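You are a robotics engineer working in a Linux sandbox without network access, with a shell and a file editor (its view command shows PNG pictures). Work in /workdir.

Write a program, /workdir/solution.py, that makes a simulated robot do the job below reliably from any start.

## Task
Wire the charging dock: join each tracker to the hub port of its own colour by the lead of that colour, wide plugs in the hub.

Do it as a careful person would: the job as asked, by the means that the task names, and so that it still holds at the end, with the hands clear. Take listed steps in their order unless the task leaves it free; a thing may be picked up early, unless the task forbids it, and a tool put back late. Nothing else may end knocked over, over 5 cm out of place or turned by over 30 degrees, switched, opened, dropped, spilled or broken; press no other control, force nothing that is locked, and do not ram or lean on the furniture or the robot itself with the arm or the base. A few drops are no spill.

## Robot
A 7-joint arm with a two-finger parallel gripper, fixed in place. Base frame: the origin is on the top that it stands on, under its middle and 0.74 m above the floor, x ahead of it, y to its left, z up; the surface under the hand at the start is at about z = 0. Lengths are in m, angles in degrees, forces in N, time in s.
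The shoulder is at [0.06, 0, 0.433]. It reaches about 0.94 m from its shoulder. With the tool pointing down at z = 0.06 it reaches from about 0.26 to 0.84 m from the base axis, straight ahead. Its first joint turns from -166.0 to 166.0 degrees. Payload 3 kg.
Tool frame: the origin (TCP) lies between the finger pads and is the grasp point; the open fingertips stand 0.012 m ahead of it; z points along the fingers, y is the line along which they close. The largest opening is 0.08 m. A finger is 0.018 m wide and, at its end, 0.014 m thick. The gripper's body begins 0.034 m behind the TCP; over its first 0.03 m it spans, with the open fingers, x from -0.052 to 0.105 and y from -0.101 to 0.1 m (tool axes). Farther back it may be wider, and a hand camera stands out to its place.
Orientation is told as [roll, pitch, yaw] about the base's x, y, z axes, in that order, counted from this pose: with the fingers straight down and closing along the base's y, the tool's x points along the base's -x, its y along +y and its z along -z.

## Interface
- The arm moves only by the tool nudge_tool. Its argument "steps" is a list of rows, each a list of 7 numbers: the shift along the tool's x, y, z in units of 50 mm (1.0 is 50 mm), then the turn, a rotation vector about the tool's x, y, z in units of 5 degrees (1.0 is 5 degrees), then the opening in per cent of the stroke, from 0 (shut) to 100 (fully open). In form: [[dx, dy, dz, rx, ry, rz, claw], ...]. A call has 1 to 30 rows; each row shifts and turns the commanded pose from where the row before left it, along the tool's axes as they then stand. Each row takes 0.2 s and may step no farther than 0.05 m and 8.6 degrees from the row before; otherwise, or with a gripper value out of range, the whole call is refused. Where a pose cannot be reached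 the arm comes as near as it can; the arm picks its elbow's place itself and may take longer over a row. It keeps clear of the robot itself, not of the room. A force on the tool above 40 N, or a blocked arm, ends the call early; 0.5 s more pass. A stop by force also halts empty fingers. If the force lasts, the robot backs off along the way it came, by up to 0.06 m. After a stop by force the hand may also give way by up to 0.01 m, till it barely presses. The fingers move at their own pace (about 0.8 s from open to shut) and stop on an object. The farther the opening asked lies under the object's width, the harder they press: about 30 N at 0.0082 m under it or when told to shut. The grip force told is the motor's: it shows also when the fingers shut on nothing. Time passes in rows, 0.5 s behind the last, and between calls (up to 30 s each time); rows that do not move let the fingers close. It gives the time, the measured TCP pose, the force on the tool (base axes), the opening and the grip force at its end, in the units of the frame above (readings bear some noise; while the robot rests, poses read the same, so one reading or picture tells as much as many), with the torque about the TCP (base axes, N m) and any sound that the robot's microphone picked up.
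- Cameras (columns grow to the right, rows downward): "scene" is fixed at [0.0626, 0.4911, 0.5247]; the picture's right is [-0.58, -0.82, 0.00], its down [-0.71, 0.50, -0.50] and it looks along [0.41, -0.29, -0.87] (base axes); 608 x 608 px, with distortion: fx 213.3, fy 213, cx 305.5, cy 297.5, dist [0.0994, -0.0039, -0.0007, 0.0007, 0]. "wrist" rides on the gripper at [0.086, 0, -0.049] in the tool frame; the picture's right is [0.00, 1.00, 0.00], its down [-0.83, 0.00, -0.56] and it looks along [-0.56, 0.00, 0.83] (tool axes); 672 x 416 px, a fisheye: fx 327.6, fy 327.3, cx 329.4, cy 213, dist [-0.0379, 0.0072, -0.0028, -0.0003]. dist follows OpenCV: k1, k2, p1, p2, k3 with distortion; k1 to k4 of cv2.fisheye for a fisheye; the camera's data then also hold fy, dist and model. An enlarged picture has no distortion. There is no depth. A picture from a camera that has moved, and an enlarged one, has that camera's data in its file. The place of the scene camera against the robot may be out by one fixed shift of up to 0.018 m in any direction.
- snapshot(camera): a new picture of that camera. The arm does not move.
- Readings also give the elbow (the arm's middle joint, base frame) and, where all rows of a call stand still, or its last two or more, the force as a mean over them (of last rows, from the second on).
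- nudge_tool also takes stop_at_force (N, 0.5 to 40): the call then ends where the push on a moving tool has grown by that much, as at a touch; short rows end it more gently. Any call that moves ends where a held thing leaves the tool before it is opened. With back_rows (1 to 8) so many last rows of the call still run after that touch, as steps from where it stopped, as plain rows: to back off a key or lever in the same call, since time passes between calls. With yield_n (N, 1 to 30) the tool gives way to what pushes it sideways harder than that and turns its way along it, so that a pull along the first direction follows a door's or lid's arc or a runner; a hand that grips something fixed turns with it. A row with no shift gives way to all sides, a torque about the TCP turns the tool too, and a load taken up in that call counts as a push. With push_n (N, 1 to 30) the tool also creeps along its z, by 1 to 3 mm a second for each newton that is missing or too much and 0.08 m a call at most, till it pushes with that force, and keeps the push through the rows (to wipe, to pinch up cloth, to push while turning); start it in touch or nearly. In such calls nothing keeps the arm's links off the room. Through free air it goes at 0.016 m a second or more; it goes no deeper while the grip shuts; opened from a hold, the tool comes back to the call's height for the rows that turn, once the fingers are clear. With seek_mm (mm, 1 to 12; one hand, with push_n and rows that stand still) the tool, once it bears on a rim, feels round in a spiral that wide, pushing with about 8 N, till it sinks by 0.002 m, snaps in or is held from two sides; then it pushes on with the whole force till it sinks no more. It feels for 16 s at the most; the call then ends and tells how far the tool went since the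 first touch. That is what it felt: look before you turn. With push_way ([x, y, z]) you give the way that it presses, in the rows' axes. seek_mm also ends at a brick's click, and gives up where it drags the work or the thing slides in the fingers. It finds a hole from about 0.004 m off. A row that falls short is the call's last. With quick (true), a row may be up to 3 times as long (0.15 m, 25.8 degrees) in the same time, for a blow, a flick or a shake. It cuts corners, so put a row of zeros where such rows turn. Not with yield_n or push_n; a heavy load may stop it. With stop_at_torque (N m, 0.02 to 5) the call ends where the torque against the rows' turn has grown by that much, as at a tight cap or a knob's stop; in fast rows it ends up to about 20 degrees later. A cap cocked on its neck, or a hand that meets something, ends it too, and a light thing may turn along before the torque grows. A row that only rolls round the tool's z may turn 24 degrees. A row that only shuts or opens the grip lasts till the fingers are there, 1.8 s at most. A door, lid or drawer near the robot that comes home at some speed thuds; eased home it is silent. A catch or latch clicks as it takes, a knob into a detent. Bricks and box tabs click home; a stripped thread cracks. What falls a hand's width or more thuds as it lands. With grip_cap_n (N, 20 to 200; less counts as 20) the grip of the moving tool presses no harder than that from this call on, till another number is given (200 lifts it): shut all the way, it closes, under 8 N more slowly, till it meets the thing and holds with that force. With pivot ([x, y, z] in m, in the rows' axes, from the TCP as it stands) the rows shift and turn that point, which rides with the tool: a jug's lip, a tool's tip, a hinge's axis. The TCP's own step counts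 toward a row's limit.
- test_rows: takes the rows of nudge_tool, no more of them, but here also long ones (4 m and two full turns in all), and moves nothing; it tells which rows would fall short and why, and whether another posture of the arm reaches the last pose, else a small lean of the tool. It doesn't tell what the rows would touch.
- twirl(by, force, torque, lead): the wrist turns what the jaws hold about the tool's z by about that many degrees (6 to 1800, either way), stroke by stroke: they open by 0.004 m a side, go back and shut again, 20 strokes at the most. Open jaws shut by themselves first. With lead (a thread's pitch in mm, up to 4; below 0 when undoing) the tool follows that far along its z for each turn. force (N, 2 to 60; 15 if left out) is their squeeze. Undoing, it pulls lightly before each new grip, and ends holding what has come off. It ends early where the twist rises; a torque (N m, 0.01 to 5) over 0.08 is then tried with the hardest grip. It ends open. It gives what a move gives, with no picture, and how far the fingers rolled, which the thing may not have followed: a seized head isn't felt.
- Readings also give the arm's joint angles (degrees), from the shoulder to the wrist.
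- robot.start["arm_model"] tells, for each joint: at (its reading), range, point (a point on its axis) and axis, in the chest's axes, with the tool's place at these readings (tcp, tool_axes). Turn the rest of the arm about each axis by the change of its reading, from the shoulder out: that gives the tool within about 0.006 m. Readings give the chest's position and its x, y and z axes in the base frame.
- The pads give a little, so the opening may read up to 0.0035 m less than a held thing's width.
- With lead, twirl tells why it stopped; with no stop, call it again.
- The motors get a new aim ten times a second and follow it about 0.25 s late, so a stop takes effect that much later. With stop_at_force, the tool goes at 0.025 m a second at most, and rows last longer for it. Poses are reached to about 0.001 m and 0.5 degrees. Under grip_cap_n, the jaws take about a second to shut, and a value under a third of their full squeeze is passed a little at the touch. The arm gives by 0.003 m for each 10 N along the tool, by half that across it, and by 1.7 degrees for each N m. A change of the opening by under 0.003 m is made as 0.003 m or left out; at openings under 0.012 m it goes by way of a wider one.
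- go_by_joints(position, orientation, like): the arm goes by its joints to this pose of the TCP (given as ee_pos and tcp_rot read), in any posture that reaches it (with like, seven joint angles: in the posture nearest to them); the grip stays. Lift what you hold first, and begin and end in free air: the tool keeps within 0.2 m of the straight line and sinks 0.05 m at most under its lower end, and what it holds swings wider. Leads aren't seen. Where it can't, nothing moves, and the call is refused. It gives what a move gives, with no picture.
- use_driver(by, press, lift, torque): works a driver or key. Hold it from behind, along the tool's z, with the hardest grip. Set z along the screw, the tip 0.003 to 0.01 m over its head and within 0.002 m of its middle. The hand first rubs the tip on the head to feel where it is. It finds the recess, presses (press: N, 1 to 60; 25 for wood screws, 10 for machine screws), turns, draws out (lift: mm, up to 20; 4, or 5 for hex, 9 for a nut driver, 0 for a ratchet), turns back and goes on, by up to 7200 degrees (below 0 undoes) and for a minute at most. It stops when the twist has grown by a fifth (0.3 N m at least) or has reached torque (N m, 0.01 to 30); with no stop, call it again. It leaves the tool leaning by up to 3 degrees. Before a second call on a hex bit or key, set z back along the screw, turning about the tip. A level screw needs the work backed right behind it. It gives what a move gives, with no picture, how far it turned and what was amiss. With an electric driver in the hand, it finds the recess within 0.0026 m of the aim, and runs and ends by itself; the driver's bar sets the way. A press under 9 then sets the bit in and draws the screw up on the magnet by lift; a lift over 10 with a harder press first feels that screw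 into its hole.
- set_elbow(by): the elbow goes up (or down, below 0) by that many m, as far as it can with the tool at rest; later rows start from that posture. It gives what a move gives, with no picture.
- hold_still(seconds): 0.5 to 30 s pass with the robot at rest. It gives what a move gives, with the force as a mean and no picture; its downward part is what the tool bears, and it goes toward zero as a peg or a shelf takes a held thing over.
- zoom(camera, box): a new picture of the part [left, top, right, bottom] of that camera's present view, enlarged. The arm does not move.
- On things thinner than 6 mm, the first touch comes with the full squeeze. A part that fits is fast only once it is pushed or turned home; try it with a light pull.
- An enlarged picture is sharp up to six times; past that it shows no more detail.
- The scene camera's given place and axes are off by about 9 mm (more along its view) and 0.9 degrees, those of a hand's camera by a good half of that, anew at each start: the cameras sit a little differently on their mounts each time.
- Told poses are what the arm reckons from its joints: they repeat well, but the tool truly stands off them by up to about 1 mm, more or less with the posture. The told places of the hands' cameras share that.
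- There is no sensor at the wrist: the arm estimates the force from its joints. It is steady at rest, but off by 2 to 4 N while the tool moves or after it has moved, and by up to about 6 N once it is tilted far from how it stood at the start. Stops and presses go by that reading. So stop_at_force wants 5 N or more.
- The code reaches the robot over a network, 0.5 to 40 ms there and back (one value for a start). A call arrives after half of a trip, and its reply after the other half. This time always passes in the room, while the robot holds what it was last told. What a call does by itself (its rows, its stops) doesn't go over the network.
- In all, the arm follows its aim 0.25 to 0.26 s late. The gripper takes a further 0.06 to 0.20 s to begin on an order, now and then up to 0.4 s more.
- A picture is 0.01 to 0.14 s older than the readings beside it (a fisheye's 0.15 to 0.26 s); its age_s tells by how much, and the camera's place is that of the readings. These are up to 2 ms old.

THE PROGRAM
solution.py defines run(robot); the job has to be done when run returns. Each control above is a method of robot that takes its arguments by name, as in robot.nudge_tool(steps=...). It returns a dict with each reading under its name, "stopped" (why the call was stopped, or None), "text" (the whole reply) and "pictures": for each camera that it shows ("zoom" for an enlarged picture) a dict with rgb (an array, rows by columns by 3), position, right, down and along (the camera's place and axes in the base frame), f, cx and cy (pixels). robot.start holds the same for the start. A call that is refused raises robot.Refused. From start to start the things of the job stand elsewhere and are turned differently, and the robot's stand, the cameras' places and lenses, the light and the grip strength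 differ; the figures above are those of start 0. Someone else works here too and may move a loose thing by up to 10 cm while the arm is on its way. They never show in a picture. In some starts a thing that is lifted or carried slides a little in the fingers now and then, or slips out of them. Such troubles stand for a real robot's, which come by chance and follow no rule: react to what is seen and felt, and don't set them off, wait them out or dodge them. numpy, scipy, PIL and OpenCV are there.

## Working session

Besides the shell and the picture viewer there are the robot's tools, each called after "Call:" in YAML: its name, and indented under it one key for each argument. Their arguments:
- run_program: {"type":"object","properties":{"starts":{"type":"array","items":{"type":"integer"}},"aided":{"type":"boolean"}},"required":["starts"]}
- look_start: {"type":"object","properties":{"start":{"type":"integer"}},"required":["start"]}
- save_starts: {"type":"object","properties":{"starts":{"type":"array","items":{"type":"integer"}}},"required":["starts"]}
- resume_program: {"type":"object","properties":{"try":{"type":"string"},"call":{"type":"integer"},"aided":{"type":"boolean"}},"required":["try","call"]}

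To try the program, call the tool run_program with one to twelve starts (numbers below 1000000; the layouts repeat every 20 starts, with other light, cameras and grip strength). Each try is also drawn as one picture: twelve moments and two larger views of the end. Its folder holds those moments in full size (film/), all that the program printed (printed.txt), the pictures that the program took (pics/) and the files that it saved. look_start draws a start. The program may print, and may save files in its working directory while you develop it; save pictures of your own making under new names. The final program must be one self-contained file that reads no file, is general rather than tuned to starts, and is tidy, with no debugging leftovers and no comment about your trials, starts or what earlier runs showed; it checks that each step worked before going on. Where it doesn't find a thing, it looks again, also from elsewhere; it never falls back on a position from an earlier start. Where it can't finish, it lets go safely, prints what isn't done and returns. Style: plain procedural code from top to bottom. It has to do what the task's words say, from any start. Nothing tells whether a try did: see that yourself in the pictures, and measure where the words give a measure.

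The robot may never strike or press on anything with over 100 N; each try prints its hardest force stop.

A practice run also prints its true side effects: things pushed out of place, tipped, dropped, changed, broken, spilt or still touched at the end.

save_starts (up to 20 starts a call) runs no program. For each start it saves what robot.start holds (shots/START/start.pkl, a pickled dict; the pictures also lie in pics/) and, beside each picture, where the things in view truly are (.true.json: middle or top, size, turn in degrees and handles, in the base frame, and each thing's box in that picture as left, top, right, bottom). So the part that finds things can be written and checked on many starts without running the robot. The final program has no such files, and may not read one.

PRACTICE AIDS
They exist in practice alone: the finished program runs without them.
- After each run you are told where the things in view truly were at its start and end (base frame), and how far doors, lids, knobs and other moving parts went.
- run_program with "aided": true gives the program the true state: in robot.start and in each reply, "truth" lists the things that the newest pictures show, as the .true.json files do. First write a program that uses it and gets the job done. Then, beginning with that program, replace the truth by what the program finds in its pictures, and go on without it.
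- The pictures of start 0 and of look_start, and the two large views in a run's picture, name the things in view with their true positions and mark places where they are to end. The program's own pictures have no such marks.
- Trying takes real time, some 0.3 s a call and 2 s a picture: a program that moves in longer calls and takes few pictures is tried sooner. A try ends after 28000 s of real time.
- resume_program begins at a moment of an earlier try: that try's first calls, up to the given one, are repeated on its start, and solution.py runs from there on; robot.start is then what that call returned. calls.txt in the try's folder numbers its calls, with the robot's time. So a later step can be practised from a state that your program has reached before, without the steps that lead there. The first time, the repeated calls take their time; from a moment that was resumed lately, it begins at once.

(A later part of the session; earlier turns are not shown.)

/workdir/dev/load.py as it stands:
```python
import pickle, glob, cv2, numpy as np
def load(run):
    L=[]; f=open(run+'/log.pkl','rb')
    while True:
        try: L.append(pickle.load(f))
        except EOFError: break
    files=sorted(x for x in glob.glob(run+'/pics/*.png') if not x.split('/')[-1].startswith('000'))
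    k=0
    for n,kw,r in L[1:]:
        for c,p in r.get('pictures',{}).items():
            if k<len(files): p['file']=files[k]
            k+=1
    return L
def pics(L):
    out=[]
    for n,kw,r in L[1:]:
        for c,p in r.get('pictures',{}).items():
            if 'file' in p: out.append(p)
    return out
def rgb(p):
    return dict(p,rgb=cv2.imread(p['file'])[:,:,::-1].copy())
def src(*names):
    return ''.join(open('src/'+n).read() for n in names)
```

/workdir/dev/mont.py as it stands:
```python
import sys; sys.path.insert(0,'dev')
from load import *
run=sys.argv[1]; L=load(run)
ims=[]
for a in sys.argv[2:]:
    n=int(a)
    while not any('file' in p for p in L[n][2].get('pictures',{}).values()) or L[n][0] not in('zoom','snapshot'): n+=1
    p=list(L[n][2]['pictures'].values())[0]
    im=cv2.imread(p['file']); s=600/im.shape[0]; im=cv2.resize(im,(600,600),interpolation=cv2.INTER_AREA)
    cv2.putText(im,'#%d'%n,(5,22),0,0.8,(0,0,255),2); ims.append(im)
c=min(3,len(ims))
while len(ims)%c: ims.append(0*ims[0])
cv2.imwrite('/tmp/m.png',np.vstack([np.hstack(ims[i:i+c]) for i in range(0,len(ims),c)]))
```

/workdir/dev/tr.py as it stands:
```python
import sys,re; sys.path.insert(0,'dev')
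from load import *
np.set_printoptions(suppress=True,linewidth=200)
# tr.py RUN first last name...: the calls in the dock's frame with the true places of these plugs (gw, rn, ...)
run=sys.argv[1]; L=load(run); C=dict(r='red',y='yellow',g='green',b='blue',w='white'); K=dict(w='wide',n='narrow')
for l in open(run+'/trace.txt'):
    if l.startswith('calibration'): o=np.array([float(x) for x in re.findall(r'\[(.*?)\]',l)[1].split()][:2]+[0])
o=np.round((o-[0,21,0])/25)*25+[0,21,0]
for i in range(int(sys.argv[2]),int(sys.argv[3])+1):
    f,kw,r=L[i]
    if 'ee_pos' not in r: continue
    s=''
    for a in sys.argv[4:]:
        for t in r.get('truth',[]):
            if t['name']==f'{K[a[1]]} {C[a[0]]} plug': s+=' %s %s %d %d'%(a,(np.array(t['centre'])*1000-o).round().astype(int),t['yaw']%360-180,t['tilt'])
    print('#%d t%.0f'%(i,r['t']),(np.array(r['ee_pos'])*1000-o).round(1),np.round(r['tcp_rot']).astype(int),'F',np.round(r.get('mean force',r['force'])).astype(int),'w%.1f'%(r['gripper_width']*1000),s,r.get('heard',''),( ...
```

```bash
cd /workdir; python3 dev/tr.py runs/015_start44 154 355 gw gn | grep -E " gw | gn " | cut -c1-170; python3 dev/mont.py runs/015_start44 153 179 196 211 222 273
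```

```text
#156 t286 [-55.5 123.1  57.4] [ 0 14 25] F [-1 -1  2] w18.3  gw [-29  81   5] -77 90 gn [-59 121   5] -65 90  
#157 t288 [-55.5 122.6  17.7] [ 0 14 25] F [-1 -1  4] w18.7  gw [-29  81   5] -77 90 gn [-57 119   5] -70 90  row 9: the force on the tool changed by as much a
#158 t289 [-56.  122.6  18.2] [ 0 14 26] F [ 1 -1  2] w12.5  gw [-29  81   5] -77 90 gn [-59 121   5] -64 90  
#159 t290 [-56.2 122.7  17.5] [ 0 14 26] F [ 1 -1  2] w18.3  gw [-29  81   5] -77 90 gn [-59 118   5] -65 90  
#160 t292 [-56.9 122.4  89.8] [ 0 14 26] F [0 1 0] w18.3  gw [-29  81   5] -77 90 gn [-59 119   5] -66 90  
#161 t294 [-36.4 178.3 123.3] [ 0 32 90] F [ 0 -1  1] w18.3  gw [-29  81   5] -77 90 gn [-59 119   5] -66 90  
#164 t300 [-54.4 122.3  57.1] [ 0 35 24] F [-1  2  2] w18.3  gw [-29  81   5] -77 90 gn [-59 119   5] -66 90  
#165 t302 [-53.9 122.5  18.2] [ 0 35 24] F [0 1 4] w18.3  gw [-29  81   5] -77 90 gn [-59 119   5] -66 90  row 9: the force on the tool changed by as much a
#166 t303 [-53.9 122.3  18.2] [ 0 35 24] F [1 2 4] w11.7  gw [-29  81   5] -77 90 gn [-59 120   5] -68 90  
#167 t305 [-41.2 128.   29.7] [ 0 35 24] F [-3  1  0] w11.7  gw [-29  81   5] -75 90 gn [-47 126  16] -68 90  
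#169 t309 [-261.5   60.9   89.5] [ 0 35 90] F [0 1 0] w11.7  gw [ 66 100   9] 90 74 gn [-262   55   76] -2 90  
#171 t311 [-261.9   29.9   46.6] [ 0 37 92] F [0 1 0] w11.7  gw [66 98  8] 91 76 gn [-262   24   33] 0 92  
#172 t315 [-262.4   20.1   48.5] [ 0 34 91] F [-1 11 -1] w11.3  gw [65 97  8] 92 75 gn [-262   15   35] 0 88 snap row 3: it sank and bears again, or is held from t
#173 t316 [-262.4   20.1   48.4] [ 0 34 91] F [1 1 0] w15.6  gw [66 97  8] 92 75 gn [-261   15   34] -2 90  
#174 t318 [-262.6   22.    90.8] [ 0 33 91] F [0 1 0] w15.6  gw [66 97  8] 92 75 gn [-261   15   34] -2 90  
#175 t319 [-261.4  122.1  132.5] [ 0 22 90] F [-1 -1  1] w15.6  gw [66 97  8] 92 75 gn [-261   15   34] -2 90  
#177 t322 [ -3.4 144.6 129.9] [ 0 25 90] F [-1  0  1] w15.6  gw [66 97  8] 92 75 gn [-261   15   34] -2 90  
#179 t324 [ 43.6 152.1 128. ] [ 0 27 90] F [-2  0  1] w15.6  gw [66 97  8] 92 75 gn [-261   15   34] -2 90  
#182 t330 [ 95.2 100.7  57.5] [  5  25 173] F [ 0 -2  1] w26.5  gw [66 97  8] 92 75 gn [-261   15   34] -2 90  
#183 t332 [ 95.3 100.5  18.1] [  5  25 173] F [ 0 -3  3] w26.5  gw [65 95  9] 91 76 gn [-261   15   34] -2 90  
#184 t334 [65.4 99.2 19.4] [  5  25 173] F [ 4 -2  2] w26.5  gw [53 99  7] 100 89 gn [-261   15   34] -2 90  
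#185 t335 [ 65.5 100.5  20.5] [  4  25 173] F [ 3 -2  4] w14.8  gw [ 50 101   6] 92 90 gn [-261   15   34] -2 90  
#187 t339 [43.3 92.6 91.4] [ 2 26 78] F [0 1 1] w0.0  gw [ 54 108   9] 68 88 gn [-260   16   34] -7 90 thud row 16: the held thing left the tool; the command
#188 t340 [43.5 92.5 91.2] [ 1 26 78] F [-1  0  1] w12.1  gw [ 54 108   9] 68 88 gn [-260   16   34] -7 90  
#189 t341 [43.8 94.9 90.3] [ 1 26 78] F [-2  0  1] w12.1  gw [ 54 108   9] 68 88 gn [-260   16   34] -7 90  
#190 t343 [190.3 191.7 185.7] [ 0 29 90] F [0 0 0] w12.1  gw [ 54 108   9] 68 88 gn [-260   16   34] -7 90  
#192 t346 [-20.2 191.1 185.3] [ 0 29 90] F [0 1 0] w12.1  gw [ 54 108   9] 68 88 gn [-260   16   34] -7 90  
#194 t349 [-230.9  191.4  185.8] [ 0 29 90] F [1 0 0] w12.1  gw [ 54 108   9] 68 88 gn [-260   16   34] -7 90  
#196 t352 [ 31.3 165.3 124.2] [ 0 31 90] F [-1  0  2] w12.1  gw [ 54 108   9] 68 88 gn [-260   16   34] -7 90  
#199 t359 [ -3.7 120.   58. ] [   0    7 -156] F [ 0 -1  1] w17.9  gw [ 54 108   9] 68 88 gn [-260   16   34] -7 90  
#200 t361 [ -3.7 120.2  14.4] [   0    7 -156] F [ 0 -2  4] w17.9  gw [ 53 108  10] 68 95 gn [-260   16   34] -7 90  row 9: the force on the tool changed by as much a
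#201 t362 [ -4.  120.7  14.3] [   0    7 -156] F [ 0 -1  4] w2.0  gw [ 50 113  10] 61 95 gn [-260   16   34] -7 90  
#202 t365 [-62.1 132.2  52.9] [   0    7 -156] F [ 0 -2  2] w2.0  gw [-14 141  19] 52 46 gn [-260   16   34] -8 90  
#204 t367 [-165.1  211.9   90. ] [   0    7 -156] F [-1 -3  0] w2.0  gw [-128  237   52] 10 38 gn [-260   16   34] -7 91  
#205 t369 [-165.9  212.1   57.5] [  0   8 171] F [-2 -2  0] w2.0  gw [-120  211   21] -18 40 gn [-260   16   34] -7 91  
#206 t372 [-166.9  212.2   13.5] [  0   8 170] F [ 0 -1  1] w2.0  gw [-110  216    9] -80 90 gn [-260   16   34] -7 91  
#207 t373 [-167.1  212.4   13.4] [  0   7 170] F [0 0 1] w12.1  gw [-112  219    8] 7 89 gn [-260   16   34] -7 91  
#208 t374 [-168.8  212.    89.8] [  0   7 170] F [ 0 -1  1] w12.1  gw [-115  221    8] 23 89 gn [-260   16   34] -7 91  
#209 t377 [-138.   237.5  123. ] [ 0 32 90] F [0 0 1] w12.1  gw [-115  221    8] 23 89 gn [-260   16   34] -7 91  
#211 t379 [-136.1  237.9  123.1] [ 0 32 90] F [1 0 1] w12.1  gw [-115  221    8] 23 89 gn [-260   16   34] -7 91  
#214 t385 [-114.1  222.4   57.5] [   0    7 -156] F [ 0 -2  1] w16.0  gw [-115  221    8] 23 89 gn [-260   16   34] -7 91  
#215 t387 [-115.   221.7   14.1] [   0    7 -156] F [ 0 -1  1] w16.0  gw [-115  221    8] 23 89 gn [-260   16   34] -7 91  
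#216 t388 [-114.7  221.5   14. ] [   0    7 -156] F [ 0 -1  2] w8.6  gw [-116  222    8] 21 89 gn [-260   16   34] -7 91  
#218 t392 [-109.8  172.1   57.8] [  0   7 125] F [-1 -2  2] w8.6  gw [-110  174   52] -59 89 gn [-260   16   34] -7 91  
#219 t394 [-110.1  171.5   13.8] [  0   7 125] F [-1  0  2] w8.6  gw [-111  173    8] -56 89 gn [-260   16   34] -6 91  
#220 t396 [-110.1  171.5   13.7] [  0   7 125] F [-1  0  2] w12.5  gw [-110  173    9] 34 89 gn [-260   16   34] -6 91  
#221 t398 [-111.8  173.8   91. ] [  0   7 125] F [0 0 0] w12.5  gw [-103  177    9] 53 90 gn [-260   16   34] -6 91  
#222 t400 [-123.1  237.6  122.8] [ 0 32 90] F [0 0 1] w12.5  gw [-103  177    9] 53 90 gn [-260   16   34] -6 91  
#225 t405 [-104.9  179.6   57.2] [  0  25 153] F [ 0 -1  2] w26.5  gw [-103  177    9] 53 90 gn [-260   16   34] -6 91  
#226 t407 [-104.9  180.    15.4] [  0  25 153] F [-1 -3  3] w26.5  gw [-103  177    9] 53 90 gn [-260   16   34] -6 91  
#227 t408 [-104.8  180.1   15.5] [  0  25 153] F [-1 -3  3] w8.6  gw [-101  179    8] -65 89 gn [-260   16   34] -6 91  
#228 t409 [-104.8  180.    15.4] [  0  25 153] F [-1 -3  3] w26.5  gw [-100  182    9] 63 90 gn [-260   16   34] -6 91  
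#229 t411 [-105.5  179.5   91.3] [  0  25 153] F [-1 -1 -1] w26.5  gw [-100  182    9] 63 90 gn [-260   16   34] -6 91  
#230 t413 [154.2 156.1 125.9] [ 0 28 90] F [-1 -1  1] w26.5  gw [-100  182    9] 63 90 gn [-260   16   34] -6 91  
#233 t417 [148.   84.9  57.4] [ 0 14 73] F [ 0 -1  1] w18.3  gw [-100  182    9] 63 90 gn [-260   16   34] -6 91  
#234 t420 [147.8  83.9  14. ] [ 0 14 73] F [0 0 2] w18.3  gw [-100  182    9] 63 90 gn [-260   16   34] -6 91  
#235 t420 [147.8  83.8  13.9] [ 0 14 73] F [0 0 2] w11.3  gw [-100  182    9] 63 90 gn [-260   16   34] -6 91  
#236 t422 [152.1  98.7  26.3] [ 0 14 73] F [0 0 1] w11.3  gw [-100  182    9] 63 90 gn [-260   16   34] -6 91  
#237 t424 [118.6  59.3  90.5] [ 0 14 90] F [-1  1  0] w11.3  gw [-100  182    9] 63 90 gn [-260   16   34] -6 91  
#239 t426 [117.6  27.6  43. ] [ 0 16 90] F [-1  2  2] w11.3  gw [-100  182    9] 63 90 gn [-260   16   34] -6 91  
#240 t430 [117.5  17.9  43.7] [ 0 13 91] F [-1 11  0] w11.3  gw [-100  182    9] 63 90 gn [-260   16   34] -6 91 snap row 3: it sank and bears again, or is held from t
#241 t431 [117.4  18.   43.7] [ 0 13 91] F [-2  0  2] w15.6  gw [-100  182    9] 63 90 gn [-260   16   34] -6 91  
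#242 t432 [117.5  19.9  90.6] [ 0 13 91] F [-1  0  1] w15.6  gw [-100  182    9] 63 90 gn [-260   16   34] -6 91  
#243 t434 [118.3 121.6 132.6] [ 0 22 90] F [-1 -1  1] w15.6  gw [-100  182    9] 63 90 gn [-260   16   34] -6 91  
#245 t436 [199.4 142.6 131. ] [ 0 24 90] F [0 2 2] w15.6  gw [-100  182    9] 63 90 gn [-260   16   34] -6 91  
#248 t440 [200.   87.1  57.6] [ 0  7 96] F [ 0 -1  2] w12.5  gw [-100  182    9] 63 90 gn [-260   16   34] -6 91  
#249 t443 [200.4  87.2  13.6] [ 0  7 96] F [-1 -2  2] w12.5  gw [-100  182    9] 63 90 gn [-260   16   34] -6 91  
#250 t443 [200.6  85.1  13.3] [ 0  7 96] F [-2 -1  2] w12.5  gw [-100  182    9] 63 90 gn [-260   16   34] -6 91  
#251 t445 [200.7  85.1  13.3] [ 0  7 96] F [-2 -1  2] w4.3  gw [-100  182    9] 63 90 gn [-260   16   34] -6 91  
#253 t450 [-27.6  80.8  89.8] [ 0  7 90] F [-1 -1  1] w3.9  gw [-100  182    9] 63 90 gn [-260   16   34] -6 91  
#255 t452 [-30.4  58.2  40.7] [ 0  9 91] F [0 0 0] w3.9  gw [-100  182    9] 63 90 gn [-260   16   34] -6 91  
#256 t470 [-29.8  48.9  41.6] [ 0  9 91] F [0 7 0] w2.0  gw [-100  182    9] 63 90 gn [-260   16   34] -6 91  
#257 t471 [-29.8  48.9  41.4] [ 0  9 91] F [1 0 1] w12.1  gw [-100  182    9] 63 90 gn [-260   16   34] -6 91  
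#258 t472 [-29.9  47.7  89.9] [ 1  9 91] F [-1  0  1] w12.1  gw [-100  182    9] 63 90 gn [-260   16   34] -6 91  
#259 t474 [-27.6 122.  132.6] [ 0 22 90] F [0 0 0] w12.1  gw [-100  182    9] 63 90 gn [-260   16   34] -6 91  
#261 t476 [-27.7 121.8 132.6] [ 0 22 90] F [-1  0  0] w12.1  gw [-100  182    9] 63 90 gn [-260   16   34] -6 91  
#263 t478 [-29.1  43.3  63.4] [ 0  5 90] F [0 0 1] w14.8  gw [-100  182    9] 63 90 gn [-260   16   34] -6 91  
#264 t480 [-28.   43.6  38.3] [ 0  5 90] F [1 0 3] w14.8  gw [-100  182    9] 63 90 gn [-260   16   34] -6 91  
#265 t480 [-27.7  42.1  38.5] [ 0  5 90] F [0 0 2] w14.8  gw [-100  182    9] 63 90 gn [-260   16   34] -6 91  
#266 t481 [-27.8  41.9  38.4] [ 0  5 90] F [0 0 2] w5.1  gw [-100  182    9] 63 90 gn [-260   16   34] -6 91  
#267 t482 [-27.8  41.9  38.4] [ 0  5 90] F [1 1 2] w5.1  gw [-100  182    9] 63 90 gn [-260   16   34] -6 91  
#268 t484 [-29.1  39.   38.6] [ 0  7 90] F [-3  0  2] w5.1  gw [-100  182    9] 63 90 gn [-260   16   34] -6 91 snap row 6: the force on the tool changed by as much a
#269 t485 [-28.3  38.8  37.7] [ 0  7 90] F [-2  0  2] w12.1  gw [-100  182    9] 63 90 gn [-260   16   34] -6 91  
#270 t487 [-27.8  41.2  89.6] [ 0  7 90] F [-1  0  2] w12.1  gw [-100  182    9] 63 90 gn [-260   16   34] -6 91  
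#271 t488 [-27.9 122.3 131.6] [ 0 22 90] F [-1  1  1] w12.1  gw [-100  182    9] 63 90 gn [-260   16   34] -6 91  
#273 t490 [-120.5  238.   123.4] [ 0 32 90] F [0 0 0] w12.1  gw [-100  182    9] 63 90 gn [-260   16   34] -6 91  
#276 t495 [-122.1  195.6   57.5] [  0   7 153] F [-1 -1  2] w12.1  gw [-100  182    9] 63 90 gn [-260   16   34] -6 91  
#277 t497 [-122.6  195.4   14.1] [  0   7 153] F [ 0 -1  2] w12.1  gw [-100  182    9] 63 90 gn [-260   16   34] -6 91  
#278 t498 [-120.5  194.3   14.1] [  0   7 153] F [-1  0  3] w12.1  gw [-100  182    9] 63 90 gn [-260   16   34] -6 91  
#279 t499 [-120.5  194.3   14. ] [  0   7 153] F [-1  0  3] w5.9  gw [-98 184   9] 63 90 gn [-260   16   34] -6 91  
#280 t503 [-56.8  80.5  91.2] [ 0  7 90] F [-1  0  0] w5.9  gw [-56  57  86] 1 90 gn [-260   16   34] -6 91  
#283 t505 [-183.9  171.6   57.5] [ 0  7 90] F [ 0 -2  3] w5.9  gw [-183  148   53] 0 90 gn [-260   16   34] -6 91  
#284 t507 [-184.1  171.8   16. ] [ 0  7 90] F [-1 -2  9] w5.9  gw [-184  148   11] 0 90 gn [-261   16   34] -5 91  
#285 t509 [-184.5  171.8   16.9] [ 0  7 90] F [0 0 2] w11.7  gw [-188  149   13] 124 96 gn [-261   16   34] -4 91  
#286 t511 [-183.4  173.9   91.1] [ 0  7 90] F [ 0 -1  1] w11.7  gw [-196  160   62] -121 53 gn [-261   16   34] -4 91  
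#287 t512 [-184.1  217.4  123.2] [ 0 32 90] F [0 0 0] w11.7  gw [-162  149   12] 129 96 gn [-261   16   34] -3 91  
#290 t516 [-164.2  141.3   57. ] [ 0  7 69] F [-2 -1  2] w15.6  gw [-162  149   12] 129 96 gn [-261   16   34] -3 91  
#291 t518 [-163.4  142.    16. ] [ 0  7 69] F [1 0 4] w15.6  gw [-162  149   12] 129 95 gn [-261   16   34] -3 91  row 9: the force on the tool changed by as much a
#292 t524 [-163.5  142.    16.2] [ 0  7 69] F [1 0 2] w8.6  gw [-161  149   12] 62 94 gn [-261   16   34] -3 91  
#294 t526 [-199.3   92.5   57.7] [ 0  7 90] F [0 0 1] w8.6  gw [-199  100   54] 85 94 gn [-261   16   34] -2 91  
#295 t529 [-199.2   92.7   15.7] [ 0  7 90] F [-2 -1  3] w8.6  gw [-199  100   12] 86 94 gn [-262   16   34] -1 91  
#296 t530 [-199.2   92.8   15.7] [ 0  7 90] F [-2 -1  3] w12.9  gw [-199  100   10] 165 94 gn [-262   16   34] -1 91  
#297 t532 [-199.4   94.1   90.2] [ 0  7 90] F [0 0 1] w12.9  gw [-180  106    9] -158 88 gn [-262   16   34] -1 91  
#298 t533 [-199.2  172.4  122.6] [ 0 32 90] F [0 0 1] w12.9  gw [-179  106    9] -157 88 gn [-262   16   34] -1 91  
#301 t537 [-181.8  118.    57.5] [  0   7 106] F [0 0 2] w22.6  gw [-179  106    9] -157 88 gn [-262   16   34] -1 91  
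#302 t539 [-181.4  118.6   16.2] [  0   7 106] F [-1 -1  3] w22.6  gw [-178  106    9] -153 88 gn [-262   16   34] -1 91  row 9: the force on the tool changed by as much 
#303 t540 [-186.2  129.3   16.4] [  0   7 106] F [ 1 -3  3] w22.6  gw [-178  120    9] -169 90 gn [-262   16   34] 0 91  
#304 t542 [-186.2  129.6   16.6] [  0   7 106] F [ 1 -1  3] w8.2  gw [-183  120    8] -86 89 gn [-262   16   34] 0 91  
#305 t543 [-186.7  129.6   16.3] [  0   7 106] F [ 0 -1  4] w22.2  gw [-181  124    9] -173 90 gn [-262   16   34] 0 91  
#306 t544 [-185.6  129.4   90.8] [  0   7 106] F [-1 -1  0] w22.2  gw [-176  126    9] 175 91 gn [-262   16   34] 0 91  
#307 t546 [-186.3  177.   122.6] [ 0 32 90] F [ 0 -1  1] w22.2  gw [-176  126    9] 175 91 gn [-262   16   34] 0 91  
#310 t552 [-142.8  160.2   57.6] [  0   7 -14] F [-1  0  3] w12.5  gw [-176  126    9] 175 91 gn [-262   16   34] 0 91  
#311 t554 [-142.6  161.2   13.7] [  0   7 -14] F [ 1 -1  2] w12.5  gw [-175  126    9] 176 91 gn [-262   16   34] 0 91  
#312 t555 [-142.6  161.2   13.4] [  0   7 -14] F [ 1 -1  2] w2.3  gw [-174  130    9] -178 90 gn [-262   16   34] 0 91  
#313 t558 [-103.7  207.    53.1] [  0   7 -14] F [-1 -2  1] w2.3  gw [-133  180   18] -124 50 gn [-262   16   34] 1 91  
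#315 t559 [-102.1  218.1   90.5] [  0   7 -14] F [-1 -1  0] w2.3  gw [-130  193   53] -120 45 gn [-260   16   34] -6 91  
#316 t561 [-99.7 219.2  57.4] [ 0  7 19] F [ 0 -1  1] w2.3  gw [-109  184   20] -86 44 gn [-260   16   34] -8 91  
#317 t563 [-101.   219.3   16.1] [ 0  7 19] F [0 0 3] w2.3  gw [-109  174    8] -74 90 gn [-259   16   34] -9 90  row 9: the force on the tool changed by as much a
#318 t564 [-101.   219.7   16. ] [ 0  7 19] F [0 0 3] w12.1  gw [-108  172    9] -56 85 gn [-259   16   34] -9 90  
#319 t566 [-98.6 219.3  89.4] [ 0  7 19] F [-1 -2  0] w12.5  gw [-102  203   18] 177 51 gn [-259   16   34] -9 90  
#320 t569 [-122.7  238.4  123.1] [ 0 32 90] F [0 0 0] w12.1  gw [-116  160    9] 172 90 gn [-259   16   34] -8 90  
#323 t573 [-114.5  160.9   57.7] [ 0  7 89] F [0 0 2] w25.4  gw [-116  160    9] 172 90 gn [-259   16   34] -8 90  
#324 t575 [-114.3  161.    13.3] [ 0  7 89] F [-2 -1  3] w25.4  gw [-116  160    9] 172 90 gn [-259   16   34] -8 90  
#325 t577 [-110.3  184.6   13.4] [ 0  7 89] F [ 0 -1  2] w25.4  gw [-114  161    9] 174 90 gn [-259   16   34] -8 90  
#326 t578 [-110.3  184.6   13.4] [ 0  7 89] F [ 0 -2  2] w5.5  gw [-111  161    9] 177 90 gn [-259   16   34] -8 90  
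#327 t580 [-56.2  81.3  90.4] [ 0  7 90] F [-2  0  1] w5.1  gw [-55  56  86] -176 89 gn [-259   16   34] -8 90  
#330 t583 [-161.6  195.9   57.8] [  0   7 107] F [-2 -2  1] w5.1  gw [-154  172   53] -159 89 gn [-259   16   34] -8 90  
#331 t585 [-161.6  196.3   13.2] [  0   7 107] F [-1  0  2] w5.1  gw [-154  173    9] -160 89 gn [-260   16   34] -8 90  
#332 t586 [-161.6  196.3   13.2] [  0   7 107] F [-2 -1  2] w12.1  gw [-155  173    9] -169 90 gn [-260   16   34] -8 90  
#333 t588 [-162.6  197.1   89.8] [  0   7 107] F [0 0 0] w12.1  gw [-115  158    9] 167 90 gn [-260   16   34] -8 91  
#334 t589 [-161.5  236.9  122.6] [ 0 32 90] F [-1  1  2] w12.1  gw [-115  158    9] 167 90 gn [-260   16   34] -8 91  
#336 t592 [-107.8  227.9  123. ] [ 0 32 90] F [-2  1  0] w12.1  gw [-115  158    9] 167 90 gn [-260   16   34] -8 91  
#339 t596 [-107.3  185.2   58.2] [ 0  7 76] F [0 0 2] w12.1  gw [-115  158    9] 167 90 gn [-260   16   34] -8 91  
#340 t598 [-107.7  185.6   14. ] [ 0  7 76] F [-1  1  2] w12.1  gw [-115  159    9] 167 90 gn [-260   16   34] -8 91  
#341 t599 [-108.6  183.2   13.8] [ 0  7 76] F [0 2 1] w12.1  gw [-115  159    9] 167 90 gn [-259   16   34] -8 91  
#342 t600 [-108.6  183.2   13.9] [ 0  7 76] F [0 2 1] w5.1  gw [-114  158    9] 166 90 gn [-259   16   34] -8 91  
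#343 t602 [-56.7  80.5  89.8] [ 0  7 90] F [0 1 1] w5.1  gw [-56  55  85] -180 90 gn [-259   16   34] -8 91  
#345 t604 [-59.4  46.7  42.1] [ 0 23 91] F [0 9 0] w5.1  gw [-58  22  49] 142 118 gn [-259   16   34] -8 90  
#346 t606 [-59.2  69.   90.8] [ 0 24 91] F [ 0 -1  0] w5.1  gw [-58  45  98] 140 120 gn [-259   16   34] -8 90  
#349 t609 [-68.3  95.3  57.6] [  0   7 142] F [ 2 -2  2] w5.1  gw [-48  80  57] -150 103 gn [-259   16   34] -8 90  
#350 t612 [-69.2  96.6  16.2] [  0   7 142] F [ 0 -1  4] w5.1  gw [-49  81  16] -150 103 gn [-259   16   34] -8 91  row 9: the force on the tool changed by as much a
#351 t613 [-69.2  96.8  16.2] [  0   7 141] F [ 0 -1  5] w12.1  gw [-51  78  10] -130 86 gn [-259   16   34] -8 91  
#352 t615 [-70.6  97.7  89.6] [  0   7 142] F [ 0 -2  0] w12.1  gw [-56  78   9] -132 87 gn [-259   16   34] -8 91  
#353 t617 [-68.  150.9 127.7] [ 0 27 90] F [ 0 -1  1] w12.1  gw [-56  78   9] -132 87 gn [-259   16   34] -8 91  
```

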